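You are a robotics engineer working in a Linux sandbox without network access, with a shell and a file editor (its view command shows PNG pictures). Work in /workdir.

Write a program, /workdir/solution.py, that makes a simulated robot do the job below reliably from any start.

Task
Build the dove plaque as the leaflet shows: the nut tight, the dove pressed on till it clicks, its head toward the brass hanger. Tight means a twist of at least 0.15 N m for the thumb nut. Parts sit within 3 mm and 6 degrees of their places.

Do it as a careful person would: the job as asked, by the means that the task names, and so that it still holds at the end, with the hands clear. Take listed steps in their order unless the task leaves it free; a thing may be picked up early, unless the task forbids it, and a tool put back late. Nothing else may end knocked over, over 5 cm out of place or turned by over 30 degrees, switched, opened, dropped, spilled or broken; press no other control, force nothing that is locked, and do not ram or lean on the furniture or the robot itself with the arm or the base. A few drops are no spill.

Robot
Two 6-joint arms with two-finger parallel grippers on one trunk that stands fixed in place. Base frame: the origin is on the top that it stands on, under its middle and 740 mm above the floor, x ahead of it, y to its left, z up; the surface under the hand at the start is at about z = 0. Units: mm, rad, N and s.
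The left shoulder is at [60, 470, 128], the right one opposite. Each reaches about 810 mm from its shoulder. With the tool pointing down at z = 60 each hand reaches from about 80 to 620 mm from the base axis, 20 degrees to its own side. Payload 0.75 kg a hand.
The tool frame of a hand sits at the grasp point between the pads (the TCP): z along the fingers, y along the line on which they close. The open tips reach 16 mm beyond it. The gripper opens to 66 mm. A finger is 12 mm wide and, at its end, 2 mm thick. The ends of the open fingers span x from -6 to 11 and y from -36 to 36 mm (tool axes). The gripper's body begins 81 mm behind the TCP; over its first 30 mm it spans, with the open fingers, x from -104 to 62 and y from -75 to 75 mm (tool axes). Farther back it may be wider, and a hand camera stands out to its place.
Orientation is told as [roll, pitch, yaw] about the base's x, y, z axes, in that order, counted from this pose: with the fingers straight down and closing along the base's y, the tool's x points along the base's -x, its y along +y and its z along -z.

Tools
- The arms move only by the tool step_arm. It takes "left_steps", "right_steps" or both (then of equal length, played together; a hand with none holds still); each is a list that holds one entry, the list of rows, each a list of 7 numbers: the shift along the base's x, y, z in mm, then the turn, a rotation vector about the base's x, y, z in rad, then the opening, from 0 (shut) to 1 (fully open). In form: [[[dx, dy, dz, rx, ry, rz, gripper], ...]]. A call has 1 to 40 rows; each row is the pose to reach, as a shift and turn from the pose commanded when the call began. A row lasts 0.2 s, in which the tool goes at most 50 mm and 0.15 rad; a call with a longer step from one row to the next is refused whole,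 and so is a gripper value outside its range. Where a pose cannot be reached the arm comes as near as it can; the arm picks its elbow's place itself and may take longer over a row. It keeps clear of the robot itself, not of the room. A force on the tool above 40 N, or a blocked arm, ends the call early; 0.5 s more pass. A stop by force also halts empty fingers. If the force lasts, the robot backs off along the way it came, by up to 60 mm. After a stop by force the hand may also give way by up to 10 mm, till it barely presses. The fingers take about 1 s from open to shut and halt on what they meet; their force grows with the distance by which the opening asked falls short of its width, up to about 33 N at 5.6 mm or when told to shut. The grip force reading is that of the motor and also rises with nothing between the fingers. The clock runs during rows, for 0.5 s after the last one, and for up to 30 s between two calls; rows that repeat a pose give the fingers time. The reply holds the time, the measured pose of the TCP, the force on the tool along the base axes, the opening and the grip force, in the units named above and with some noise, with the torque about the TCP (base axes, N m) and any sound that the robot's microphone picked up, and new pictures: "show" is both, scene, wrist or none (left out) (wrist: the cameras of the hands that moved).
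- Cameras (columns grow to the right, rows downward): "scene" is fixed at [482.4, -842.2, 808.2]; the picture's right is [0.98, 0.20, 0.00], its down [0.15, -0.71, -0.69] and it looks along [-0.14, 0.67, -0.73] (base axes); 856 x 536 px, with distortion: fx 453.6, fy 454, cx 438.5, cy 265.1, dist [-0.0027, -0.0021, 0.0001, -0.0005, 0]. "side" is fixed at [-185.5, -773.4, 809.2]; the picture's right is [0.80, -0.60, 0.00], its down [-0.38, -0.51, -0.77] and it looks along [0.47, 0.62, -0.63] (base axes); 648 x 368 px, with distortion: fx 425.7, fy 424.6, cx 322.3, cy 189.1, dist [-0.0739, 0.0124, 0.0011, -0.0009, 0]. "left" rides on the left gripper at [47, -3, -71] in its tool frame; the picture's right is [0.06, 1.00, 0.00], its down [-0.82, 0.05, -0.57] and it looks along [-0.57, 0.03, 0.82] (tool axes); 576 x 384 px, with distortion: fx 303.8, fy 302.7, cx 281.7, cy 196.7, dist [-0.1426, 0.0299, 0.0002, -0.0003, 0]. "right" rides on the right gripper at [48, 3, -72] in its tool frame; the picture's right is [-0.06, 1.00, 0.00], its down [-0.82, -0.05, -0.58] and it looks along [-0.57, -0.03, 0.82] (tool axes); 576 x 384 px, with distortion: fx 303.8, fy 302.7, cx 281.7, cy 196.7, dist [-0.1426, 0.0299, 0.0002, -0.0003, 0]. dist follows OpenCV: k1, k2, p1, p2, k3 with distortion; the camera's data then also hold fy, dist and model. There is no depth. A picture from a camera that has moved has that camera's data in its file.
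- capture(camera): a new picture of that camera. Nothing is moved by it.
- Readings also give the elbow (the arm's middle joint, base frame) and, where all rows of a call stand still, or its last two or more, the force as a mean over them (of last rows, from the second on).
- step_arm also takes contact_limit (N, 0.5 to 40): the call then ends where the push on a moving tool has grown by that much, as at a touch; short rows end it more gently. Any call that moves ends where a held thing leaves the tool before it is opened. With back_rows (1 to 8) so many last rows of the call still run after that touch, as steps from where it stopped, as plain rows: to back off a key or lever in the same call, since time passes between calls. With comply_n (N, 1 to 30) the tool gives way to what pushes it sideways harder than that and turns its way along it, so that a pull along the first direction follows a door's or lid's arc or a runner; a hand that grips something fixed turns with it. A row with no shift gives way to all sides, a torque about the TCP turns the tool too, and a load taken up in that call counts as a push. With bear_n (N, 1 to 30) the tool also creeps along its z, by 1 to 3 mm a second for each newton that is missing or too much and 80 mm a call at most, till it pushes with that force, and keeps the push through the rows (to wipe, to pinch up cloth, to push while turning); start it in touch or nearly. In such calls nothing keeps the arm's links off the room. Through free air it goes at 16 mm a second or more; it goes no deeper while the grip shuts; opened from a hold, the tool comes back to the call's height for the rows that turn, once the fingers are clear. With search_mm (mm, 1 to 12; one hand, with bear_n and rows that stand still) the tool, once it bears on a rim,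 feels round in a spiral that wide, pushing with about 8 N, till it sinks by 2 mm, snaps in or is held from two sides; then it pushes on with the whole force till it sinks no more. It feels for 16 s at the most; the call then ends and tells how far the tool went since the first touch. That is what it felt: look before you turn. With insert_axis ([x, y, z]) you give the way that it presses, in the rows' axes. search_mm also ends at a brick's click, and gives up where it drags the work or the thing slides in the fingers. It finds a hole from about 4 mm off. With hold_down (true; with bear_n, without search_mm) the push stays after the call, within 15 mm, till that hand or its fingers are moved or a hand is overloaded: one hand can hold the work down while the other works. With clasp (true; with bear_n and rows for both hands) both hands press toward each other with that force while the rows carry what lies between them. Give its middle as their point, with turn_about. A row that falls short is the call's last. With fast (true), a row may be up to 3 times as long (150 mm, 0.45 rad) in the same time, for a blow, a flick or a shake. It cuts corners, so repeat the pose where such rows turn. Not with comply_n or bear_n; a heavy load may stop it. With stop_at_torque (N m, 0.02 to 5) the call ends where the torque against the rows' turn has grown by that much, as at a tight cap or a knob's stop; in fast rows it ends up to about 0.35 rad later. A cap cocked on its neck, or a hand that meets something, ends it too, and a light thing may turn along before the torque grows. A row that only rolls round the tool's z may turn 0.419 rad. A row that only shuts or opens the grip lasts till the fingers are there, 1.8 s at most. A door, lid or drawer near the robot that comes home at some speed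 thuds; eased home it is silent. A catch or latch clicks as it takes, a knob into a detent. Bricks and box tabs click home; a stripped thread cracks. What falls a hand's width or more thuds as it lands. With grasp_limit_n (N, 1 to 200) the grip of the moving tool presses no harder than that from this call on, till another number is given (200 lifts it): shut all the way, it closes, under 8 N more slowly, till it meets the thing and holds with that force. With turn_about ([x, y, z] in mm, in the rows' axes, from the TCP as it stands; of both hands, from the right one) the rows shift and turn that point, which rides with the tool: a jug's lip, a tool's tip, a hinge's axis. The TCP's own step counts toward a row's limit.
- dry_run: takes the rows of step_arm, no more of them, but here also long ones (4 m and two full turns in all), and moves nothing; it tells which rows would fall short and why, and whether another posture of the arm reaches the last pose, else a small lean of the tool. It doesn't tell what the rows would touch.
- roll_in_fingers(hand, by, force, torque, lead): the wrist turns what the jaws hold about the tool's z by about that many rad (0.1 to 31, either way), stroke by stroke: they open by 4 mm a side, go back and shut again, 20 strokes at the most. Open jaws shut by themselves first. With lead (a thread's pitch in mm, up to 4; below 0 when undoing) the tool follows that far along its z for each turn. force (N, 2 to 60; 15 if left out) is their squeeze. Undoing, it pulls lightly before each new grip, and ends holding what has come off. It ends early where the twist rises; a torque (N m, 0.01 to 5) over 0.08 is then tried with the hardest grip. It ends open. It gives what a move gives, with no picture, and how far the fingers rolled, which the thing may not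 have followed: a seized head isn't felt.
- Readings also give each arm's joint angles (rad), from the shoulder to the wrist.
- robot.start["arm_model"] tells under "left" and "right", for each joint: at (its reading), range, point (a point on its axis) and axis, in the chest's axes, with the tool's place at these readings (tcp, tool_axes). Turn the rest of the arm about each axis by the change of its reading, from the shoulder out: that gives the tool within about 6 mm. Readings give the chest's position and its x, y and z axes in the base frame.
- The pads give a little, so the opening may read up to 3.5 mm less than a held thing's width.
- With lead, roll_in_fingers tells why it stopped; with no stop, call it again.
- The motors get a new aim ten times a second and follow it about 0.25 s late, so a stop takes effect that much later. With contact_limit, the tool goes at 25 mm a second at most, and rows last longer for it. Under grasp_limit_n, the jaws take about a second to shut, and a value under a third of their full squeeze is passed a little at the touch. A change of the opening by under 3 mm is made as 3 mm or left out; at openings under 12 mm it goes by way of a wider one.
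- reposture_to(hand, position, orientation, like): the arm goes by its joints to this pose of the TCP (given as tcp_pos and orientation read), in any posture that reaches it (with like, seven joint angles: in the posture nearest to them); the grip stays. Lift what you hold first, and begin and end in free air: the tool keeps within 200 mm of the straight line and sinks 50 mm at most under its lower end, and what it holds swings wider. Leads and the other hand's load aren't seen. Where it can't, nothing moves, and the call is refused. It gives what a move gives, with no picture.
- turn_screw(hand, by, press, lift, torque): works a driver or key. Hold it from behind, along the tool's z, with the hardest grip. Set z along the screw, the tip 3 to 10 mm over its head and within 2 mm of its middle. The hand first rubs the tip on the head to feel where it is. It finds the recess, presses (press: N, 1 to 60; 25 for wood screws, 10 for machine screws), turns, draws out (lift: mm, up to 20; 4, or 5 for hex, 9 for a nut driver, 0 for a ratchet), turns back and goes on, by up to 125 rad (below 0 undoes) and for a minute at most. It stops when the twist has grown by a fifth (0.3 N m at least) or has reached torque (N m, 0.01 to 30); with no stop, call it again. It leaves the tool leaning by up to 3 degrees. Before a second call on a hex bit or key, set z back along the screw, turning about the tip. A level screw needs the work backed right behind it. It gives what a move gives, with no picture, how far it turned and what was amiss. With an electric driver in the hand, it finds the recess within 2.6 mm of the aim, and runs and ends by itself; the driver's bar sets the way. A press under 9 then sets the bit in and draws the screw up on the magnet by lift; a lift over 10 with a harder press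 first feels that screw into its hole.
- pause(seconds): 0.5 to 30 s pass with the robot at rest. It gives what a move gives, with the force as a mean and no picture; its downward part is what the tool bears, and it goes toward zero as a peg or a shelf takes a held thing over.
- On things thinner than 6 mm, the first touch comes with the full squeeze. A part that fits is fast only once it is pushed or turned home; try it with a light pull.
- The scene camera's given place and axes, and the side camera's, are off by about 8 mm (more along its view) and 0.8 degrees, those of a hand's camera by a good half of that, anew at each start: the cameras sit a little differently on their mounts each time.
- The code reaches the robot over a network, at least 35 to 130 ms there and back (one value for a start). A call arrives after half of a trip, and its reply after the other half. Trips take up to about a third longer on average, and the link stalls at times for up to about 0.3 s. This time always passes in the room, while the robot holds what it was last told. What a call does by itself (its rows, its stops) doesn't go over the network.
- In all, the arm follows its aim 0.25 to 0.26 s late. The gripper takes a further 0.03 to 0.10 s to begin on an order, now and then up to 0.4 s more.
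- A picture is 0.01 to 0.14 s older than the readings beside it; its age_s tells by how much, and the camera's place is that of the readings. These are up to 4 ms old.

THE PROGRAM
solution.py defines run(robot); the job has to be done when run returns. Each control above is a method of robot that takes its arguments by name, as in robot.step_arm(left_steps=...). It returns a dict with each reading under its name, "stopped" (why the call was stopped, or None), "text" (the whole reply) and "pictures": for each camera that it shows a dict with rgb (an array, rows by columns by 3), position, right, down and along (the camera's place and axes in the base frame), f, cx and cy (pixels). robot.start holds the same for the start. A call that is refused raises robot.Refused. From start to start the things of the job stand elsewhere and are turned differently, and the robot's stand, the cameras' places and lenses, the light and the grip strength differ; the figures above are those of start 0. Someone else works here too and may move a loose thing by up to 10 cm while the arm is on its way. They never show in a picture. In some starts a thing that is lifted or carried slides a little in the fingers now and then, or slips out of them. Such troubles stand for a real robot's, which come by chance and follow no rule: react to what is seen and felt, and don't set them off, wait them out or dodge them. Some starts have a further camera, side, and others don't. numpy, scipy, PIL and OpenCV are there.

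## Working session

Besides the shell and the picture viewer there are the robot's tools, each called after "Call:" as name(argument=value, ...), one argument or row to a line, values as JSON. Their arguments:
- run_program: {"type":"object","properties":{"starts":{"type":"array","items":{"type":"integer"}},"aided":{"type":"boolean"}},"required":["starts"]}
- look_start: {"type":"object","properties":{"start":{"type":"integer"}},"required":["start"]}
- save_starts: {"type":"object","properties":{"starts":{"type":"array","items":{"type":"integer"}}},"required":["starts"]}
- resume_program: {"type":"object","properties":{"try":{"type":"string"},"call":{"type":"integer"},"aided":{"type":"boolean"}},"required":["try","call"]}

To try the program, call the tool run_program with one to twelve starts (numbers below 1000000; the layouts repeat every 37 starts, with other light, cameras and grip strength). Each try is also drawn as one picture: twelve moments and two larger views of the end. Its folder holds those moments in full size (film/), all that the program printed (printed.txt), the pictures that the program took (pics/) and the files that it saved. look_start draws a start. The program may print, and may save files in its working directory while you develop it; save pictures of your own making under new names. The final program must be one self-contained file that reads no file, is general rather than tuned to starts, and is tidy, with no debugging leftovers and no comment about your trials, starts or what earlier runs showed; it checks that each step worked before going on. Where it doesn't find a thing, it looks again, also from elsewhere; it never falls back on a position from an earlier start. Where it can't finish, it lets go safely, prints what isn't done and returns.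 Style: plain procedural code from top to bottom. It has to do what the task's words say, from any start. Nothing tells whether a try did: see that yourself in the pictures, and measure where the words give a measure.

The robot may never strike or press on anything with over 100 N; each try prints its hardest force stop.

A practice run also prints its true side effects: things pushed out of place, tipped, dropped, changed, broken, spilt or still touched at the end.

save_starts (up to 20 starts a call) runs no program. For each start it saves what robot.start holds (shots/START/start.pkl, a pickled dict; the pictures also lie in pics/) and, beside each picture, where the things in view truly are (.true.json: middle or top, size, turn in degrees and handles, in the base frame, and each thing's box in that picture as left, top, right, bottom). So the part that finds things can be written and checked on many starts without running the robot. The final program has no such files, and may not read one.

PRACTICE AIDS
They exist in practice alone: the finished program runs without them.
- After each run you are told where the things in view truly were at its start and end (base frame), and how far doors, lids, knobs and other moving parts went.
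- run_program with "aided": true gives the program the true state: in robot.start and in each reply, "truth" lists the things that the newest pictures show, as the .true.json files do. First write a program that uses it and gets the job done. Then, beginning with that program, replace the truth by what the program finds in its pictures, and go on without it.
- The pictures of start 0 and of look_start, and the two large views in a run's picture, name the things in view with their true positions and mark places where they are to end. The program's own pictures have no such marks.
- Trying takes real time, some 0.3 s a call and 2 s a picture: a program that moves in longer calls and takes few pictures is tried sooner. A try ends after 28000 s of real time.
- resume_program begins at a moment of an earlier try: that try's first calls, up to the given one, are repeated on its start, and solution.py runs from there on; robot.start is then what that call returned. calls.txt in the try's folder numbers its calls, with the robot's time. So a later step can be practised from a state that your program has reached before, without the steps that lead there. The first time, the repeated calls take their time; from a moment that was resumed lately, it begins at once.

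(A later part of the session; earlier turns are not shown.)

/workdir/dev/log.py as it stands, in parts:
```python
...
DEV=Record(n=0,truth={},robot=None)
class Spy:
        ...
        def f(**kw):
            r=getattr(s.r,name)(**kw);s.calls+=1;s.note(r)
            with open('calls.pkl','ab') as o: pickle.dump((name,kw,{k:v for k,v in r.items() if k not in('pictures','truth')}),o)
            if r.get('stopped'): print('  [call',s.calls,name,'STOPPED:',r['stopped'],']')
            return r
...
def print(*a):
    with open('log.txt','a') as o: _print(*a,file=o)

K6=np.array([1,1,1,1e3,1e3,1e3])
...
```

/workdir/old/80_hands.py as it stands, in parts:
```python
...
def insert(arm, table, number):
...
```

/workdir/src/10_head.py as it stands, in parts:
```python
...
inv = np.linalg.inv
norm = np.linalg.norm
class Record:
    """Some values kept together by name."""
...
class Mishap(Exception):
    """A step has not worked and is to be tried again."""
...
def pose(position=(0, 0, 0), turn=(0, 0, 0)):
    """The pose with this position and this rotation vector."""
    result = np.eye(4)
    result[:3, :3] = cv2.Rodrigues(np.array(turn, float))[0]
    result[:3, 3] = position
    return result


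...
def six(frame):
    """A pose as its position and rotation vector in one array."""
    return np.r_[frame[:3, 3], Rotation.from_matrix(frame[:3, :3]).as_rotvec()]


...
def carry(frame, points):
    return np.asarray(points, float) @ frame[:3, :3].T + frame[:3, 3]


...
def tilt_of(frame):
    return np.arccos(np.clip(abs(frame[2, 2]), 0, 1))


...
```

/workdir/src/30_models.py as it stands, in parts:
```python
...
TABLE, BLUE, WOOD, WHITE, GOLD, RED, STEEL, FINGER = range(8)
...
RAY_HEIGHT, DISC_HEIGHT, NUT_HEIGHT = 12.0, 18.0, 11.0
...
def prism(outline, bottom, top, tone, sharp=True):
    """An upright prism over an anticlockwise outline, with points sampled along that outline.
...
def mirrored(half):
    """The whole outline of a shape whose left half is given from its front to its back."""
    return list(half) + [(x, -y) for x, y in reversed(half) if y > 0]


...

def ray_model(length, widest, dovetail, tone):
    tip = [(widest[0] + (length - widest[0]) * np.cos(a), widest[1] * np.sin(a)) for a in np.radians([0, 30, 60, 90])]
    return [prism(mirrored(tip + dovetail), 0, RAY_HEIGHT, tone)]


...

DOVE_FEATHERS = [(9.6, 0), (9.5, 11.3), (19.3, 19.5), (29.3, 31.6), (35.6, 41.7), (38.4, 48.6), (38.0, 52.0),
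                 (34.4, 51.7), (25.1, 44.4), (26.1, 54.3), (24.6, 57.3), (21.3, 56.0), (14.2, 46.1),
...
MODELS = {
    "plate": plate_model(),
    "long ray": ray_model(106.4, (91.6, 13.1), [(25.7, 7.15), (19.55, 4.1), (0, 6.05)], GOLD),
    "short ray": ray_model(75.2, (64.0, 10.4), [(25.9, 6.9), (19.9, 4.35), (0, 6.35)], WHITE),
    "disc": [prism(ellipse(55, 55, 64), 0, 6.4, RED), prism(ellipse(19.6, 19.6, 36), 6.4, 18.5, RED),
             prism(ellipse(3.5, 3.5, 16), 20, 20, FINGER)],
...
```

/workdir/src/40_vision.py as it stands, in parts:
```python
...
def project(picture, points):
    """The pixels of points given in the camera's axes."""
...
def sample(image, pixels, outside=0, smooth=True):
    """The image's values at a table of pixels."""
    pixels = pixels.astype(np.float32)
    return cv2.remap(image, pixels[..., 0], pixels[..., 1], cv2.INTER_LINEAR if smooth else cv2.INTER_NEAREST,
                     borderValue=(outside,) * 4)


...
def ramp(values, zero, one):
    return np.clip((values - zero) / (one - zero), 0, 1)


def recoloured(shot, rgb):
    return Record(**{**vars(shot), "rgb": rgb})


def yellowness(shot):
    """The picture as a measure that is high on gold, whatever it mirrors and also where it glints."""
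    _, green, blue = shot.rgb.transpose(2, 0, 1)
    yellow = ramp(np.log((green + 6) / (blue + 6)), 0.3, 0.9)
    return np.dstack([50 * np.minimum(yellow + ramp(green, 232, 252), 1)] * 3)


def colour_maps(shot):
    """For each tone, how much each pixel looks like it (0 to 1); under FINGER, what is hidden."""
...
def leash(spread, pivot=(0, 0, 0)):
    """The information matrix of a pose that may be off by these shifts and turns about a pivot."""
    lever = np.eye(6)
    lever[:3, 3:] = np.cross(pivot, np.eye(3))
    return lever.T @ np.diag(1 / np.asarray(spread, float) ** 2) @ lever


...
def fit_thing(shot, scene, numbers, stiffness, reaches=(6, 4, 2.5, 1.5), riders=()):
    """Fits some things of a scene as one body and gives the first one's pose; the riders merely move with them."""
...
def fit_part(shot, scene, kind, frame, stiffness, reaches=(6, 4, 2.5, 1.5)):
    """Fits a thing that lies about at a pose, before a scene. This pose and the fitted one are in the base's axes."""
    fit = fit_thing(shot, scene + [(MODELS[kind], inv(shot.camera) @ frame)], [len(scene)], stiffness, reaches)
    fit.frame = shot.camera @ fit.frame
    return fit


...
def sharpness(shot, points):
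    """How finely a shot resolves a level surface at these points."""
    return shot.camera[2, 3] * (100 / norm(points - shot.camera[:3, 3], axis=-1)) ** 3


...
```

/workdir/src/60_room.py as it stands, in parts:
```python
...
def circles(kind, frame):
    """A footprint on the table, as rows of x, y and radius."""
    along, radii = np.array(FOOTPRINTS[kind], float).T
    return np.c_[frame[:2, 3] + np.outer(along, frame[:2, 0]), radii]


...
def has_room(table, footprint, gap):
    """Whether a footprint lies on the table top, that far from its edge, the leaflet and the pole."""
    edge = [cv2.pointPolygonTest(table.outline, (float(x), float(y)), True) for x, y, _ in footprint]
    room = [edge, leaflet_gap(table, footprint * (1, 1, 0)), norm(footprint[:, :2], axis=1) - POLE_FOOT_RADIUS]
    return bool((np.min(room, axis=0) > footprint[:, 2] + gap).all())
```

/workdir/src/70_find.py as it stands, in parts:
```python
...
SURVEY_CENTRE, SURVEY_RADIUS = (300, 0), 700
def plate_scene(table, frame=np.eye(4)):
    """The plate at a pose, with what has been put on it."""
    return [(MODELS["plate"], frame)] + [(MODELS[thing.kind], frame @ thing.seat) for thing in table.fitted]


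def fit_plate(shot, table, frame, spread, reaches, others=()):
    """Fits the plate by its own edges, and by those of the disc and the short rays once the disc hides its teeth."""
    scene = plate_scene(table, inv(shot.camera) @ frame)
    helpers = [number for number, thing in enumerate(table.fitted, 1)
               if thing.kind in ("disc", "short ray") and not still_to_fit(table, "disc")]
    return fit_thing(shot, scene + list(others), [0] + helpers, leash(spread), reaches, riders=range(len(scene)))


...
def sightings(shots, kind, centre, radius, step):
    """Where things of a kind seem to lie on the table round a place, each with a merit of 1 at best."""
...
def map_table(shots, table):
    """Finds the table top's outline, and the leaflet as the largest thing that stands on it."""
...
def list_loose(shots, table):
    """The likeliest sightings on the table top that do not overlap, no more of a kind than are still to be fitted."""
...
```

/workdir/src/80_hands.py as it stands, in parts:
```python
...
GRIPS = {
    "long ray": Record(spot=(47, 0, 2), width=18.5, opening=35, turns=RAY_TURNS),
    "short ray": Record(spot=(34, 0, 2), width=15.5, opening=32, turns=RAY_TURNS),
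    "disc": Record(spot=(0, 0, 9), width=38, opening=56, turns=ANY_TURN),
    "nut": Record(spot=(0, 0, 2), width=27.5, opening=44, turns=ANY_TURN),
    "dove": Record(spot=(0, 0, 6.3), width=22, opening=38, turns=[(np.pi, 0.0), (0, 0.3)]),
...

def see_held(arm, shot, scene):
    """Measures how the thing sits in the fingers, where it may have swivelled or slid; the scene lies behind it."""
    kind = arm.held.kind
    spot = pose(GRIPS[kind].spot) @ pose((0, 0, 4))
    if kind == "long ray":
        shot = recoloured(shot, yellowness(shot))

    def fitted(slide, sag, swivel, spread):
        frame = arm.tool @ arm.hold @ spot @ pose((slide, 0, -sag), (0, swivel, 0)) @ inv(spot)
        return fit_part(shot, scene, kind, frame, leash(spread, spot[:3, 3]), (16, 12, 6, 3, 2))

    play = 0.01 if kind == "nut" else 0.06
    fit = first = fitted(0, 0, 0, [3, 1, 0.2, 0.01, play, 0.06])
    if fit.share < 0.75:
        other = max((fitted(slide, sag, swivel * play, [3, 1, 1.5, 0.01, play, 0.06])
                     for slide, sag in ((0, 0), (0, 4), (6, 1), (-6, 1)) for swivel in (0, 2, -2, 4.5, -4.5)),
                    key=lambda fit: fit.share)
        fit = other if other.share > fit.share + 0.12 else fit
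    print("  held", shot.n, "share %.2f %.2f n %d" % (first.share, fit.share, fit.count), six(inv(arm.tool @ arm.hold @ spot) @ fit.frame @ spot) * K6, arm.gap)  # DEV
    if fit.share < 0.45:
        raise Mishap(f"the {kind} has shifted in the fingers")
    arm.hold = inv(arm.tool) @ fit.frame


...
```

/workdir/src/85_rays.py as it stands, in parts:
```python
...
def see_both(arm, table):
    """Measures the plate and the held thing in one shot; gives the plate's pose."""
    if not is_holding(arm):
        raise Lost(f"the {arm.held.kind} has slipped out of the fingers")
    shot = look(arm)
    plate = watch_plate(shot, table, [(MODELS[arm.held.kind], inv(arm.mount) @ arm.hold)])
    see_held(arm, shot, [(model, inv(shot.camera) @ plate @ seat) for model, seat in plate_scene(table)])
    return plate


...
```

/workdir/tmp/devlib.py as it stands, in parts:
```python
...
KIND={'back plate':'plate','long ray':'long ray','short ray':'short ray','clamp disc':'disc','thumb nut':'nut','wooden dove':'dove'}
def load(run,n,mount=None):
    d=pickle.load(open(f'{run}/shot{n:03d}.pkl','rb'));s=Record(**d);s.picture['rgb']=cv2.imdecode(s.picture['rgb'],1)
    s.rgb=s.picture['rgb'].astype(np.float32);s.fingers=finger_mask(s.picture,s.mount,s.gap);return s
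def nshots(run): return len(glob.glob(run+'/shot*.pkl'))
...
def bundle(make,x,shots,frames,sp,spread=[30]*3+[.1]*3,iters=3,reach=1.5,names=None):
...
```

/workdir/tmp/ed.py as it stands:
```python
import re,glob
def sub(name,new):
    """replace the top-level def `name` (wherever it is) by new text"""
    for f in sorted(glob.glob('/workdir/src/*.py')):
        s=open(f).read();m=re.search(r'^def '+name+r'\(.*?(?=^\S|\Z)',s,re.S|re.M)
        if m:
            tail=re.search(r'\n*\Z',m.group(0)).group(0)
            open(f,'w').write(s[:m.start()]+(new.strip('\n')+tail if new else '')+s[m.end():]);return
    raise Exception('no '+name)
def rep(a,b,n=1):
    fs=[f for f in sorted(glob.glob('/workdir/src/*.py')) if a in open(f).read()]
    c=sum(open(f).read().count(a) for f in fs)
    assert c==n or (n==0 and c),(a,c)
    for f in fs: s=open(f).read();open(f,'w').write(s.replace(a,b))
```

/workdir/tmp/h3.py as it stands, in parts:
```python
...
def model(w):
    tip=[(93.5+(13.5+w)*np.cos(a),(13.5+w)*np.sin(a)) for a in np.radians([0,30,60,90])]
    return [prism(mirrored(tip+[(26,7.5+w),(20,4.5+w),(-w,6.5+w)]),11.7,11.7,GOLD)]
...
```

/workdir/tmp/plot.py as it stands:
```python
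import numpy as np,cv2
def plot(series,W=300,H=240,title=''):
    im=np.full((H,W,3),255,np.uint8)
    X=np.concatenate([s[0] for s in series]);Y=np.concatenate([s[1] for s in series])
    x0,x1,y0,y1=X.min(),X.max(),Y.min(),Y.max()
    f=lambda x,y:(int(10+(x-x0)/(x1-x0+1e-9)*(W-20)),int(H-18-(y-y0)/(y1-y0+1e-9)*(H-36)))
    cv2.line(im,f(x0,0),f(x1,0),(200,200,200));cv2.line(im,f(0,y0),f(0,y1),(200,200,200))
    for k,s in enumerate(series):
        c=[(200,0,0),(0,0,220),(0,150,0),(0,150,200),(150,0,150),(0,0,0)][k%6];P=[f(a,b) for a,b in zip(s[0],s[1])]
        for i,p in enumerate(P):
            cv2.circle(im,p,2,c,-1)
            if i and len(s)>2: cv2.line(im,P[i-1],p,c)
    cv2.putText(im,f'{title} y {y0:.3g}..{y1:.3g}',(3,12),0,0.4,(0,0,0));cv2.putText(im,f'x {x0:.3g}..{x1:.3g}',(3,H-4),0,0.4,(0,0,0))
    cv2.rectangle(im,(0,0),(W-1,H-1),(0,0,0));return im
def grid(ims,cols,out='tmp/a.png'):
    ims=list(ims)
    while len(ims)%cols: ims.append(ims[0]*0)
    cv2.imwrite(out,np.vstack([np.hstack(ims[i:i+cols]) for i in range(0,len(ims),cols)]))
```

```bash
cd /workdir && cat > tmp/h4.py <<'E'
__name__='x';exec(open('/workdir/tmp/h3.py').read())
def make(x):
    L,xw,ww,xs,ws,xn,wn,we=x
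    tip=[(xw+(L-xw)*np.cos(a),ww*np.sin(a)) for a in np.radians([0,30,60,90])]
    return [prism(mirrored(tip+[(xs,ws),(xn,wn),(0,we)]),12,12,GOLD)]
T=[s for s in S if s.first]
for Y in (y2,y4):
    yellowness=lambda s:s.rgb
    sh=[recoloured(s,Y(s)) for s in T];sp=[3,1,.3,.01,.06,.06]
    fr=[fit_thing(s,[(model(-.2),inv(s.mount)@s.hold)],[0],leash(sp,spot),(16,12,6,3,2)).frame for s in sh]
    x=bundle(make,[106.8,93.5,13.3,26,7.3,20,4.3,6.3],sh,fr,[.1,1,1,1,1,1,1,1],[3,1,.5,.01,.01,.06],3,2.5,'L xw ww xs ws xn wn we'.split())
    R=[]
    for s in sh:
        F=inv(s.mount)@s.hold;f=fit_thing(s,[(make(x),F)],[0],leash([3,1,2,.01,.06,.06],spot),(16,12,6,3,2))
        R.append(np.r_[f.share,f.count,six(inv(F@pose(spot))@f.frame@pose(spot))*K6])
        if Y is y4: print(s.name,s.hand[0],R[-1][[0,1,2,4,6]])
    R=np.array(R);print(Y.__name__,'share',np.percentile(R[:,0],[5,25,50]),'med',np.median(R[:,1:],0)[[0,1,3,5]],'mad',1.5*np.median(abs(R-np.median(R,0)),0)[[2,4,6]])
E
python3 tmp/h4.py
```

```text
rms 0.34 share 0.88
L=106.82(0.09) xw=91.42(0.13) ww=13.30(0.02) xs=25.81(0.13) ws=7.15(0.02) xn=19.90(0.12) wn=4.20(0.02) we=6.48(0.03)
y2 share [0.81 0.88 0.92] med [83.   -0.09 -0.15 -1.95] mad [ 0.94  1.14 11.98]
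rms 0.29 share 0.93
L=106.83(0.09) xw=91.37(0.12) ww=13.23(0.02) xs=25.81(0.13) ws=7.13(0.02) xn=19.92(0.12) wn=4.18(0.02) we=6.42(0.03)
start1:34 r [ 0.98 90.   -0.61  0.26  3.97]
start1:39 l [ 0.9  84.   -0.47  0.47  6.5 ]
start1:44 l [ 1.   88.   -0.87  0.19  0.53]
start1:49 l [ 1.   94.   -0.87  0.7   3.01]
start1:57 l [  1.    91.    -0.13   0.47 -10.79]
start1:62 l [ 1.   88.   -0.84  1.01  6.95]
start10:35 l [ 0.98 89.    0.27 -0.   -1.08]
start10:40 l [ 0.98 90.   -0.24  0.13  3.26]
start10:46 r [ 1.   76.    0.76 -0.52 13.02]
start10:51 l [ 1.   87.   -0.32 -0.08  2.69]
start10:56 l [ 0.99 86.   -0.13 -0.43  5.88]
start10:62 r [ 1.   75.    0.23 -1.01  5.64]
start10:67 l [ 0.97 90.    0.43 -1.31  6.55]
start10:72 l [ 1.   92.   -0.07 -0.42  9.92]
start2:36 r [  0.74  60.     0.34  -1.79 -27.44]
start2:42 r [  0.88  71.     0.25  -1.71 -28.56]
start2:47 l [ 0.99 84.   -0.54  0.13 -2.79]
start2:53 l [ 0.98 92.   -0.12  0.08 -2.1 ]
start2:59 l [  0.99  97.     1.24  -0.03 -78.05]
start2:67 l [ 1.   99.   -0.15  0.5  -2.25]
start3:35 l [  0.99  90.     0.81  -1.38 -16.54]
start3:40 l [ 0.98 86.   -0.78 -0.22 -5.7 ]
start3:89 l [ 0.96 88.    1.06 -1.09 -7.41]
start3:94 l [ 0.92 84.    0.28 -0.37 -1.72]
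start3:99 l [  0.97  91.     0.67  -2.28 -33.71]
start3:105 l [  0.99  91.     0.33  -2.64 -25.04]
start3:110 l [ 1.   87.   -1.11 -0.56 -1.07]
start4:62 l [ 0.95 84.    0.63 -1.04 -5.36]
start4:67 l [ 0.76 68.    0.13 -0.81 -4.91]
start4:72 l [  0.97  84.     1.19  -2.8  -22.2 ]
start4:77 l [  0.97  85.    -0.14  -0.78 -11.07]
start4:82 l [  0.82  72.     0.04  -0.39 -64.77]
start4:88 l [ 0.98 86.    1.    3.18 90.28]
start4:94 l [ 1.   91.    0.63  4.13 90.71]
start5:37 l [  0.89  77.     0.48   0.53 -64.61]
start5:42 l [ 1.   87.   -0.09  0.35  3.88]
start5:48 l [ 1.   89.   -1.22  1.2   4.09]
start5:53 l [  1.    90.     0.47  -0.91 -58.03]
start5:59 l [ 1.   90.   -0.45  0.52 -6.34]
start5:65 l [   0.9    84.      2.2    -0.68 -138.33]
start5:74 l [ 1.   88.   -0.82  0.71 -3.46]
start5:80 l [  0.92  84.     0.88  -0.5  -92.06]
start5:85 l [ 0.99 87.   -0.37 -0.02  4.37]
start5:90 l [ 1.   89.   -0.65  0.7   2.49]
start5:95 l [  1.    89.     0.78  -0.27 -31.72]
start5:106 l [ 1.   91.   -0.9   0.96  3.11]
start5:112 l [ 1.   91.   -1.1   1.35  2.  ]
start5:118 l [ 1.   89.   -0.81  1.46  3.21]
start5:123 r [ 0.98 85.   -1.07 -0.31  9.15]
y4 share [0.84 0.97 0.99] med [88.   -0.09 -0.08 -1.72] mad [ 0.84  0.91 11.04]
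```

```bash
cd /workdir && cat > /tmp/e.py <<'E'
exec(open('tmp/ed.py').read())
rep('''ray_model(106.4, (91.6, 13.1), [(25.7, 7.15), (19.55, 4.1), (0, 6.05)], GOLD),''','''[prism(LONG_RAY, 0, RAY_HEIGHT, GOLD)],
    "long ray's face": [prism(LONG_RAY, RAY_HEIGHT, RAY_HEIGHT, GOLD)],''')
rep('''ray_model(75.2, (64.0, 10.4), [(25.9, 6.9), (19.9, 4.35), (0, 6.35)], WHITE),''','''[prism(SHORT_RAY, 0, RAY_HEIGHT, WHITE)],''')
sub('ray_model','''def ray_outline(length, widest, dovetail):
    tip = [(widest[0] + (length - widest[0]) * np.cos(a), widest[1] * np.sin(a)) for a in np.radians([0, 30, 60, 90])]
    return mirrored(tip + dovetail)
''')
rep('DOVE_FEATHERS = [','''LONG_RAY = ray_outline(106.8, (91.4, 13.2), [(25.8, 7.15), (19.9, 4.2), (0, 6.4)])
SHORT_RAY = ray_outline(75.2, (64.0, 10.4), [(25.9, 6.9), (19.9, 4.35), (0, 6.35)])
DOVE_FEATHERS = [''')
sub('yellowness','''def yellowness(shot):
    """The picture as a measure that is high on gold, whatever it mirrors and also where it glints."""
    red, green, blue = np.log(shot.rgb + 20).transpose(2, 0, 1)
    yellow = ramp(2 * green - red - blue, 0.1, 0.5)
    return np.dstack([50 * np.minimum(yellow + ramp(shot.rgb[..., 1], 205, 245), 1)] * 3)
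''')
sub('see_held','''def see_held(arm, shot, scene):
    """Measures how the thing sits in the fingers, where it may have swivelled or slid; the scene lies behind it."""
    shape = kind = arm.held.kind
    spot = pose(GRIPS[kind].spot) @ pose((0, 0, 4))
    if kind == "long ray":
        shot, scene, shape = recoloured(shot, yellowness(shot)), [], "long ray's face"
    play = 0.01 if kind == "nut" else 0.06

    def fitted(slide, sag, swivel):
        frame = arm.tool @ arm.hold @ spot @ pose((slide, 0, -sag), (0, swivel, 0)) @ inv(spot)
        return fit_part(shot, scene, shape, frame, leash([3, 1, 1, 0.01, play, 0.06], spot[:3, 3]), (16, 12, 6, 3, 2))

    fit = first = fitted(0, 0, 0)
    if fit.share < 0.8:
        other = max((fitted(slide, sag, swivel * play) for slide, sag in ((0, 0), (0, 4), (6, 1), (-6, 1))
                     for swivel in (0, 2, -2, 4.5, -4.5)), key=lambda fit: fit.share * fit.count)
        fit = other if other.share * other.count > 1.35 * fit.share * fit.count else fit
    print("  held", shot.n, "share %.2f %.2f n %d" % (first.share, fit.share, fit.count), six(inv(arm.tool @ arm.hold @ spot) @ fit.frame @ spot) * K6, arm.gap)  # DEV
    if fit.share < 0.45:
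        raise Mishap(f"the {kind} has shifted in the fingers")
    arm.hold = inv(arm.tool) @ fit.frame
''')
E
python3 /tmp/e.py; cat > tmp/h5.py <<'E'
exec(open('/workdir/tmp/devlib.py').read())
# h5.py GLOB kind : replay see_held
import builtins
for run in sorted(glob.glob('runs/'+sys.argv[1])):
    arm=None;R=[];out=[]
    print=lambda *a:out.append(a)
    for n in range(nshots(run)):
        d=pickle.load(open(f'{run}/shot{n:03d}.pkl','rb'))
        if d['held']!=sys.argv[2]: arm=None;continue
        s=load(run,n);first=arm is None
        if first: arm=Record(held=Record(kind=s.held),hold=s.hold,gap=s.gap)
        arm.tool=s.camera@inv(s.mount);table=Record(plate=s.plate,fitted=[Record(kind=k,seat=t) for k,t in s.fitted])
        f=fit_plate(s,table,s.plate,[10,10,3,.01,.01,.1],(7,5,3,1.5),[(MODELS[s.held],inv(s.mount)@arm.hold)])
        try: see_held(arm,s,plate_scene(table,f.frame))
        except Mishap: pass
        P=inv(f.frame)@inv(s.mount)@arm.hold;c=carry(P,(53.5 if s.held[0]=='l' else 37.5 if s.held[0]=='s' else 0,0,6))
        t=min([t for t in s.truth if KIND.get(t['name'])==s.held] or [dict(centre=[0,0,0],tilt=0)],key=lambda t:norm(t['centre']-arm.tool[:3,3]))
        o=out[-1];sh=float(o[2].split()[2]);R.append((sh,c[2]-t['centre'][2],np.degrees(tilt_of(P))-t['tilt']))
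        if len(sys.argv)>3 or sh<.75 or abs(R[-1][1])>2 or abs(R[-1][2])>1.7: builtins.print(run[9:],n,int(first),o[2],o[3],'dz %.1f dtilt %.1f'%R[-1][1:])
    if R: builtins.print('==',run,len(R),np.median(R,0),np.std(R,0))
E
python3 tmp/h5.py '025_*' 'long ray' & python3 tmp/h5.py '025_*' 'short ray' > /tmp/s.txt; wait; cat /tmp/s.txt; for k in disc nut dove; do python3 tmp/h5.py '025_*' $k 1; done
```

```text
== runs/025_start1 20 [0.98 0.48 0.22] [0.03 0.52 0.51]
start10 53 0 share 0.74 0.74 n 67 [ 0.05 -0.02  0.13 -1.33  8.25  3.52] dz 0.6 dtilt -0.0
== runs/025_start10 24 [ 0.96  0.43 -0.14] [0.06 0.57 0.5 ]
start2 36 1 share 0.74 0.74 n 60 [ 0.2  -0.03 -0.56 -0.39 -7.03 -6.91] dz -1.3 dtilt 0.7
== runs/025_start2 22 [ 0.97 -0.42  0.16] [0.07 0.8  0.71]
== runs/025_start3 23 [ 0.94 -0.56  0.09] [0.04 0.64 0.61]
start4 67 1 share 0.70 0.70 n 61 [ 0.14 -0.05 -0.43 -0.88  2.17  0.29] dz 0.2 dtilt -0.4
start4 68 0 share 0.74 0.74 n 65 [-0.    0.04 -0.04 -0.24  6.04  0.89] dz 0.4 dtilt 0.1
start4 74 0 share 0.95 0.95 n 83 [ 0.31 -0.01 -0.16  2.63 25.55  0.31] dz -3.0 dtilt 1.1
start4 82 1 share 0.84 0.84 n 73 [  0.09  -0.02  -0.37   1.68 -64.07   8.27] dz -2.1 dtilt 0.2
start4 88 1 share 0.85 0.85 n 76 [  1.31   0.36   2.4   -1.47  79.94 -19.65] dz -3.0 dtilt -2.0
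start4 94 1 share 0.96 0.96 n 88 [ 0.9   0.21  3.35  0.39 79.63 -9.5 ] dz -2.3 dtilt -2.2
== runs/025_start4 21 [ 0.9  -0.89  0.06] [0.08 1.03 0.86]
== runs/025_start5 46 [0.99 0.19 0.02] [0.03 0.54 0.47]
== runs/025_start1 19 [ 0.96  0.31 -0.09] [0.05 0.35 0.38]
start10 87 0 share 0.91 0.91 n 58 [-0.07  0.01 -0.    0.75 -1.79  0.25] dz 0.5 dtilt -1.9
start10 101 1 share 0.95 0.95 n 56 [   2.08    0.3     0.67   -1.77 -156.25    9.68] dz 2.3 dtilt -3.6
== runs/025_start10 19 [ 0.92  0.49 -0.15] [0.04 0.57 1.05]
start5 152 1 share 0.81 0.81 n 56 [  1.38   0.15  -0.06  -0.04 -56.02  -8.94] dz 0.4 dtilt -2.0
== runs/025_start5 20 [0.94 0.35 0.13] [0.07 0.41 0.63]
start1 106 1 share 0.86 0.86 n 164 [ 0.09  0.18 -1.01  4.62  0.04  9.9 ] dz -3.8 dtilt 0.3
== runs/025_start1 1 [ 0.86 -3.8   0.34] [0. 0. 0.]
start10 117 1 share 0.80 0.80 n 132 [ 0.05  0.23 -0.59  7.42  1.16  3.46] dz -4.0 dtilt 0.6
== runs/025_start10 1 [ 0.8  -4.02  0.62] [0. 0. 0.]
start5 168 1 share 0.77 0.77 n 142 [  0.27  -0.47   0.65   2.15   0.39 -23.33] dz -3.8 dtilt 0.0
== runs/025_start5 1 [ 0.77 -3.77  0.04] [0. 0. 0.]
start1 109 1 share 0.84 0.84 n 32 [-0.17  0.08 -1.01  0.06  0.1   9.92] dz 0.7 dtilt -0.7
== runs/025_start1 1 [ 0.84  0.65 -0.67] [0. 0. 0.]
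start10 120 1 share 0.84 0.84 n 38 [ 0.25  0.15 -0.33  0.41 -0.11 -1.43] dz 0.9 dtilt -0.5
start10 136 1 share 0.84 0.84 n 38 [ 0.17  0.19  0.05  0.07 -0.09 11.77] dz 0.9 dtilt 0.2
== runs/025_start10 2 [ 0.84  0.91 -0.17] [0.   0.04 0.35]
start5 171 1 share 0.97 0.97 n 39 [-0.11  0.34 -0.47  0.1   0.12  0.33] dz 1.0 dtilt -0.2
== runs/025_start5 1 [ 0.97  0.99 -0.22] [0. 0. 0.]
start1 167 1 share 0.53 0.53 n 146 [ 0.11  0.07 -0.01  1.17 -9.82 -5.11] dz -3.2 dtilt 0.2
start1 184 1 share 0.58 0.58 n 166 [  0.03  -0.3   -0.11  10.84 -14.14  -8.16] dz -2.2 dtilt -0.0
start1 216 1 share 0.54 0.54 n 150 [ -0.53  -0.08   0.3    4.53 -13.37  -7.87] dz -3.0 dtilt -0.4
== runs/025_start1 3 [ 0.54 -2.96 -0.01] [0.02 0.41 0.26]
start5 200 1 share 0.61 0.61 n 167 [-0.22  0.06 -0.02 -3.28 -9.38 -1.12] dz -2.5 dtilt 0.8
start5 201 0 share 0.59 0.59 n 159 [-0.03 -0.01 -0.16 -0.68 -1.84  0.5 ] dz -2.7 dtilt -0.7
== runs/025_start5 2 [ 0.6  -2.59  0.05] [0.01 0.11 0.72]
```

```bash
cd /workdir && grep -E "^take|aside|MISHAP|^survey|move plate" runs/025_start3/log.txt | sed -E "s/\('(.)[a-z ]*', 0\.([0-9]+)\)/\1\2/g" | cut -c1-150; python3 - <<'E'
exec(open('/workdir/tmp/devlib.py').read())
run='runs/025_start3';seen={}
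for n in range(nshots(run)):
    d=pickle.load(open(f'{run}/shot{n:03d}.pkl','rb'))
    for t in d['truth']:
        k=(t['name'][:5],tuple(int(round(x/4)) for x in t['centre'][:2]))
        if t['name']=='long ray' and t['centre'][2]<14 and k not in seen: seen[k]=1;print(n,t['centre'],t['yaw'],t['tilt'])
E
```

```text
survey [d94, l94, l93, n93, l92, l92, l92, s9, s9, s89, s87, s86, s83, d77, l76] [515.12  53.18   0.     0.     0.     0.21]
take long ray left [285.51 128.38  -0.09  -0.     0.     0.11] tilt 0.00 call 59
  aside long ray [256.79 197.46   0.     0.     0.     2.84]
take long ray left [173.95   2.53  -0.33   0.     0.    -1.85] tilt 0.00 call 72
  aside long ray [ 28.24 135.34   0.     0.     0.     2.12]
take long ray left [ 69.89 174.97  -0.18   0.     0.    -0.46] tilt 0.00 call 85
  aside long ray [209.22 336.66   0.     0.     0.     0.24]
move plate right [341.29 -61.79   0.     0.     0.     0.25] [220.     0.     0.     0.     0.    -0.19] tilt 0.00 call 96
take long ray left [235.52 284.5    0.23   0.    -0.    -0.01] tilt 0.00 call 110
take long ray left [255.39 198.18   0.     0.     0.     2.84] tilt 0.00 call 139
MISHAP the long ray does not lie flat in its slot call 161
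take long ray left [194.52  20.93  20.61  -0.23   0.08   2.42] tilt 0.00 call 162
  aside long ray [237.48 184.51   0.     0.     0.     1.48]
take long ray left [235.8  183.5    0.     0.     0.     1.47] tilt 0.00 call 176
MISHAP the left arm was stopped: stopped in row 8 (left hand): the held thing left the tool; the commanded pose is now the measured one call 184
survey [l95, l95, n94, l92, l92, d92, s92, s92, s87, s86, s86, d77, s77] [514.6   48.6    0.     0.     0.     0.21]
survey [l97, l95, d93, n93, l93, l92, s92, s91, s9, s84, s83, d79, s77] [515.66  47.06   0.     0.     0.     0.21]
survey [l97, l95, d93, n93, l93, l92, s92, s92, s85, s84, s84, d8, s79] [513.36  44.3    0.     0.     0.     0.23]
take long ray left [232.4  187.94   0.5    0.    -0.     1.45] tilt 0.00 call 271
take long ray left [206.47 333.37   0.49   0.    -0.     0.25] tilt 0.00 call 298
take long ray left [291.15 186.38   0.28   0.    -0.     0.18] tilt 0.00 call 324
MISHAP the long ray cannot be put in as it is held call 351
  aside long ray [108.7  137.39   0.     0.     0.     2.36]
take long ray left [107.44 138.3    0.     0.     0.     2.36] tilt 0.00 call 356
take long ray left [474.29 112.08  -0.03   0.     0.    -2.85] tilt 0.00 call 382
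MISHAP a long ray is missing call 407
survey [d94, n92, s91, s9, s87, s85, d83, s82, s79] [514.82  48.98   0.     0.     0.     0.22]
survey [d93, n92, s9, s89, s87, s85, s82, s8, d79] [515.21  49.22   0.     0.     0.     0.21]
survey [d93, n91, s91, s9, s85, s85, s84, s79, d78] [514.93  49.91   0.     0.     0.     0.21]
MISHAP a long ray is missing call 491
survey [n93, d93, s92, s9, s87, s84, s82, d8, s78] [514.16  43.8    0.     0.     0.     0.23]
survey [n94, d93, s92, s9, s87, s84, s84, s8, d79] [513.94  43.03   0.     0.     0.     0.23]
survey [n93, d93, s91, s91, s88, s85, s83, d79, s79] [514.66  44.46   0.     0.     0.     0.23]
MISHAP a long ray is missing call 575
survey [n94, d92, s92, s89, s86, s85, s85, d82, s81] [514.32  44.82   0.     0.     0.     0.23]
survey [n94, d92, s92, s91, s91, s85, s84, d82, s81] [513.56  44.66   0.     0.     0.     0.23]
survey [n93, s92, d91, s91, s9, s86, s84, d83, s8] [514.26  46.21   0.     0.     0.     0.23]
MISHAP a long ray is missing call 659
survey [n94, s93, d92, s89, s88, s88, s85, s81, d8] [514.8   43.88   0.     0.     0.     0.23]
survey [n94, s92, s91, d91, s91, s89, s81, d8, s8] [514.49  45.19   0.     0.     0.     0.23]
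survey [n94, s92, d92, s91, s91, s9, d81, s78, s78] [514.66  44.46   0.     0.     0.     0.23]
MISHAP a long ray is missing call 743
0 [346.0, 133.0, 6.0] 5.0 0
0 [126.0, 149.0, 6.0] -27.0 0
0 [431.0, 95.0, 6.0] -164.0 0
0 [163.0, -53.0, 6.0] -107.0 0
0 [353.0, 192.0, 6.0] 10.0 0
0 [300.0, 282.0, 6.0] -1.0 0
30 [213.0, 211.0, 6.0] 163.0 0
31 [12.0, 181.0, 6.0] 122.0 0
32 [269.0, 345.0, 6.0] 13.0 0
45 [251.0, 237.0, 6.0] 85.0 0
46 [249.0, 238.0, 6.0] 82.0 0
104 [76.0, 175.0, 6.0] 136.0 0
```

```bash
cd /workdir && grep -n -B1 "^survey" runs/025_start3/log.txt | grep plate | cut -c1-30; cat > tmp/m1.py <<'E'
exec(open('/workdir/tmp/devlib.py').read())
# m1.py RUN a b : mosaic and sightings
run='runs/'+sys.argv[1];shots=[load(run,n) for n in range(int(sys.argv[2]),int(sys.argv[3]))]
s=shots[-1];table=Record(plate=s.plate,fitted=[Record(kind=k,seat=t) for k,t in s.fitted])
map_table(shots,table);half,step=466,1.5
line_=np.arange(-half,half+1)*step;x,y=np.meshgrid(300+line_,line_);P=np.dstack([x,y,0*x+5]);M=np.zeros((*x.shape,3));W=np.zeros(x.shape)
for s in shots:
    p=carry(inv(s.camera),P).astype(np.float32);px=project(s.picture,p);w=((1-sample(colour_maps(s)[FINGER],px,outside=1))*(p[...,2]>20)*sharpness(s,P))
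    M+=w[...,None]*sample(s.rgb,px);W+=w
im=(M/(W[...,None]+1e-6)).astype(np.uint8)[...,::-1].copy();to=lambda p:np.round((np.asarray(p)[...,:2]-(300,0))/step+half).astype(np.int32)
cv2.polylines(im,[to(table.outline)],True,(0,255,0))
for t in list_loose(shots,table): cv2.polylines(im,[to(carry(t.frame,np.insert(MODELS[t.kind][0].corners,2,0,axis=1)))],True,(255,255,0))
for k in sys.argv[4:]:
    for t in sightings(shots,k,SURVEY_CENTRE,SURVEY_RADIUS,3)[:10]: print(k,'%.2f'%t.merit,six(t.frame)[[0,1,5]],has_room(table,circles(k,t.frame),-10))
cv2.imwrite('tmp/a.png',cv2.flip(im.transpose(1,0,2)[150:750],-1))
E
python3 tmp/m1.py 025_start3 46 60 'long ray'
```

```text
95-  plate 55 share 0.97 n 120
97-  plate 70 share 0.99 n 120
99-  plate 76 share 0.94 n 114
229-  plate 123 share 0.95 n 9
231-  plate 123 share 0.95 n 9
233-  plate 123 share 0.95 n 9
238-  plate 165 share 0.97 n 9
240-  plate 165 share 0.97 n 9
242-  plate 194 share 0.96 n 9
247-  plate 207 share 0.97 n 8
249-  plate 207 share 0.97 n 8
251-  plate 236 share 0.97 n 8
256-  plate 249 share 0.96 n 9
258-  plate 249 share 0.96 n 9
260-  plate 278 share 0.96 n 8
long ray 0.94 [232.47 187.68   1.45] True
long ray 0.95 [206.27 333.42   0.24] True
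long ray 0.93 [474.51 112.08  -2.85] True
long ray 0.92 [291.04 184.15   0.18] True
long ray 0.52 [394.24 207.87  -2.78] True
long ray 0.51 [ 11.62 638.6   -1.07] False
long ray 0.49 [ 71.57 648.45  -1.69] False
long ray 0.50 [ 36.74 644.18  -1.3 ] False
long ray 0.55 [254.46 290.09  -1.87] True
long ray 0.75 [226.58  21.49   1.39] True
```

View /workdir/tmp/a.png

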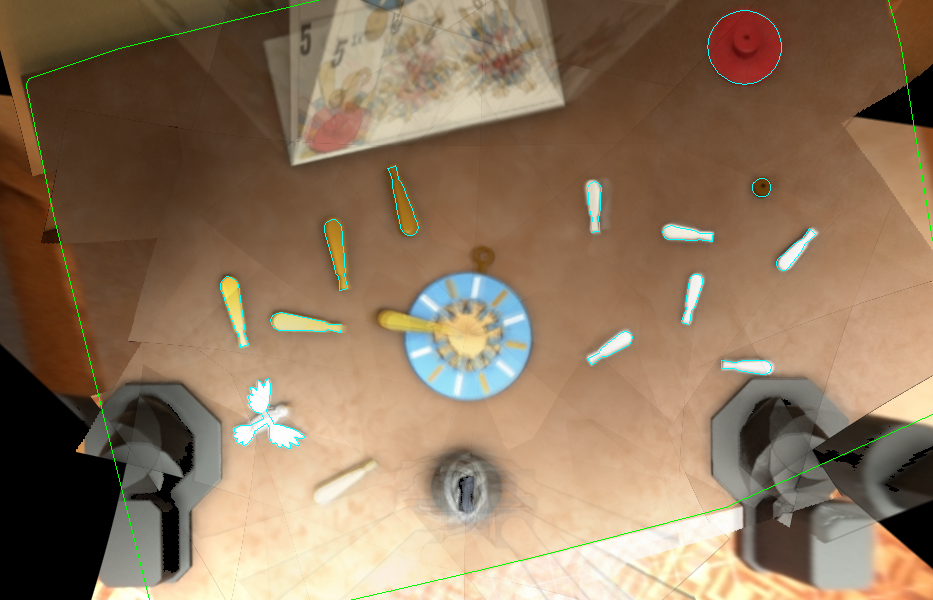

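```bash
cd /workdir && cat > tmp/m2.py <<'E'
exec(open('/workdir/tmp/devlib.py').read())
run='runs/025_start3';ims=[]
for n in range(46,88):
    s=load(run,n);p=carry(inv(s.camera),(12,181,10));u,v=project(s.picture,p)
    if p[2]>20 and 0<u<575 and 0<v<383 and not s.fingers[int(v),int(u)]:
        m=colour_maps(s);print(n,int(u),int(v),s.rgb[int(v),int(u)],{k:round(float(x[int(v),int(u)]),2) for k,x in m.items()})
        ims+=[cv2.resize(x,None,fx=.6,fy=.6,interpolation=cv2.INTER_AREA) for x in (s.picture['rgb'][...,::-1],(np.dstack([m[WHITE],m[TABLE]*.4,m[GOLD]])*255).astype(np.uint8))]
grid(ims[:12],4)
E
python3 tmp/m2.py; cat tmp/g7.py
```

```text
48 293 293 [255. 255. 254.] {0: 0.0, 1: 0.0, 3: 0.12, 4: 0.0, 5: 0.0, 7: 0.0}
49 181 259 [254. 255. 254.] {0: 0.0, 1: 0.0, 3: 0.74, 4: 0.77, 5: 0.0, 7: 0.0}
50 188 145 [255. 255. 230.] {0: 0.0, 1: 0.0, 3: 0.5, 4: 1.0, 5: 0.0, 7: 0.0}
51 346 223 [255. 252. 223.] {0: 0.0, 1: 0.0, 3: 0.0, 4: 0.0, 5: 0.0, 7: 0.0}
52 382 339 [135.  90.  36.] {0: 0.0, 1: 0.0, 3: 0.0, 4: 0.93, 5: 0.0, 7: 0.0}
55 168 44 [221. 173.  79.] {0: 0.0, 1: 0.0, 3: 0.0, 4: 1.0, 5: 0.0, 7: 0.0}
56 353 79 [201. 154.  76.] {0: 0.0, 1: 0.0, 3: 0.0, 4: 1.0, 5: 0.0, 7: 0.0}
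62 363 382 [216. 185. 145.] {0: 0.0, 1: 0.0, 3: 0.0, 4: 0.0, 5: 0.0, 7: 0.0}
63 291 297 [255. 255. 248.] {0: 0.0, 1: 0.0, 3: 0.0, 4: 0.0, 5: 0.0, 7: 0.0}
64 300 180 [255. 255. 248.] {0: 0.0, 1: 0.0, 3: 0.05, 4: 0.0, 5: 0.0, 7: 0.0}
65 382 305 [143.  97.  40.] {0: 0.0, 1: 0.0, 3: 0.0, 4: 1.0, 5: 0.0, 7: 0.0}
70 171 41 [201. 153.  86.] {0: 0.0, 1: 0.0, 3: 0.0, 4: 0.81, 5: 0.0, 7: 0.0}
76 349 348 [220. 203. 167.] {0: 0.0, 1: 0.0, 3: 0.0, 4: 0.0, 5: 0.0, 7: 0.0}
77 265 280 [255. 255. 254.] {0: 0.0, 1: 0.0, 3: 0.24, 4: 0.0, 5: 0.0, 7: 0.0}
78 271 165 [255. 255. 246.] {0: 0.0, 1: 0.0, 3: 0.24, 4: 0.1, 5: 0.0, 7: 0.0}
79 378 285 [177. 143.  98.] {0: 0.0, 1: 0.0, 3: 0.0, 4: 0.0, 5: 0.0, 7: 0.0}
83 24 65 [173. 133.  68.] {0: 0.0, 1: 0.0, 3: 0.0, 4: 1.0, 5: 0.0, 7: 0.0}
84 225 42 [225. 174.  70.] {0: 0.0, 1: 0.0, 3: 0.0, 4: 1.0, 5: 0.0, 7: 0.0}
exec(open('/workdir/tmp/devlib.py').read())
def one(run):
    S=[cload(run,n) for n in range(2,16)];t0=time.time()
    import json;tr=json.load(open(f'shots/{int(run.split("start")[1])%37}/pics/000_scene.true.json'))['things']
    table=Record(plate=true_pose(tr[0]),fitted=[]);map_table(S,table);L=list_loose(S,table);table.loose=L
    ok=lambda t:any(KIND[x['name']]==t.kind and apart(t.frame,true_pose(x))<18 and (t.kind in('nut','disc') or abs(yaw_of(inv(true_pose(x))@t.frame))<.2) for x in tr)
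    arms=[Record(hand=h,stand=np.eye(4),errors=np.zeros(6)) for h in HANDS];t0=time.time();B=choose_bench(arms,table)
    return f'{run[-2:]} {len(L)} wrong {[(t.kind,t.merit,six(t.frame)) for t in L if not ok(t)]} {L[-1].merit:.2f} {six(table.leaflet)} bench {six(B)} {time.time()-t0:.1f}s'
from multiprocessing import Pool
cv2.setNumThreads(1)
for o in Pool(2).imap(one,sorted(glob.glob('runs/014_*'))): print(o)
```

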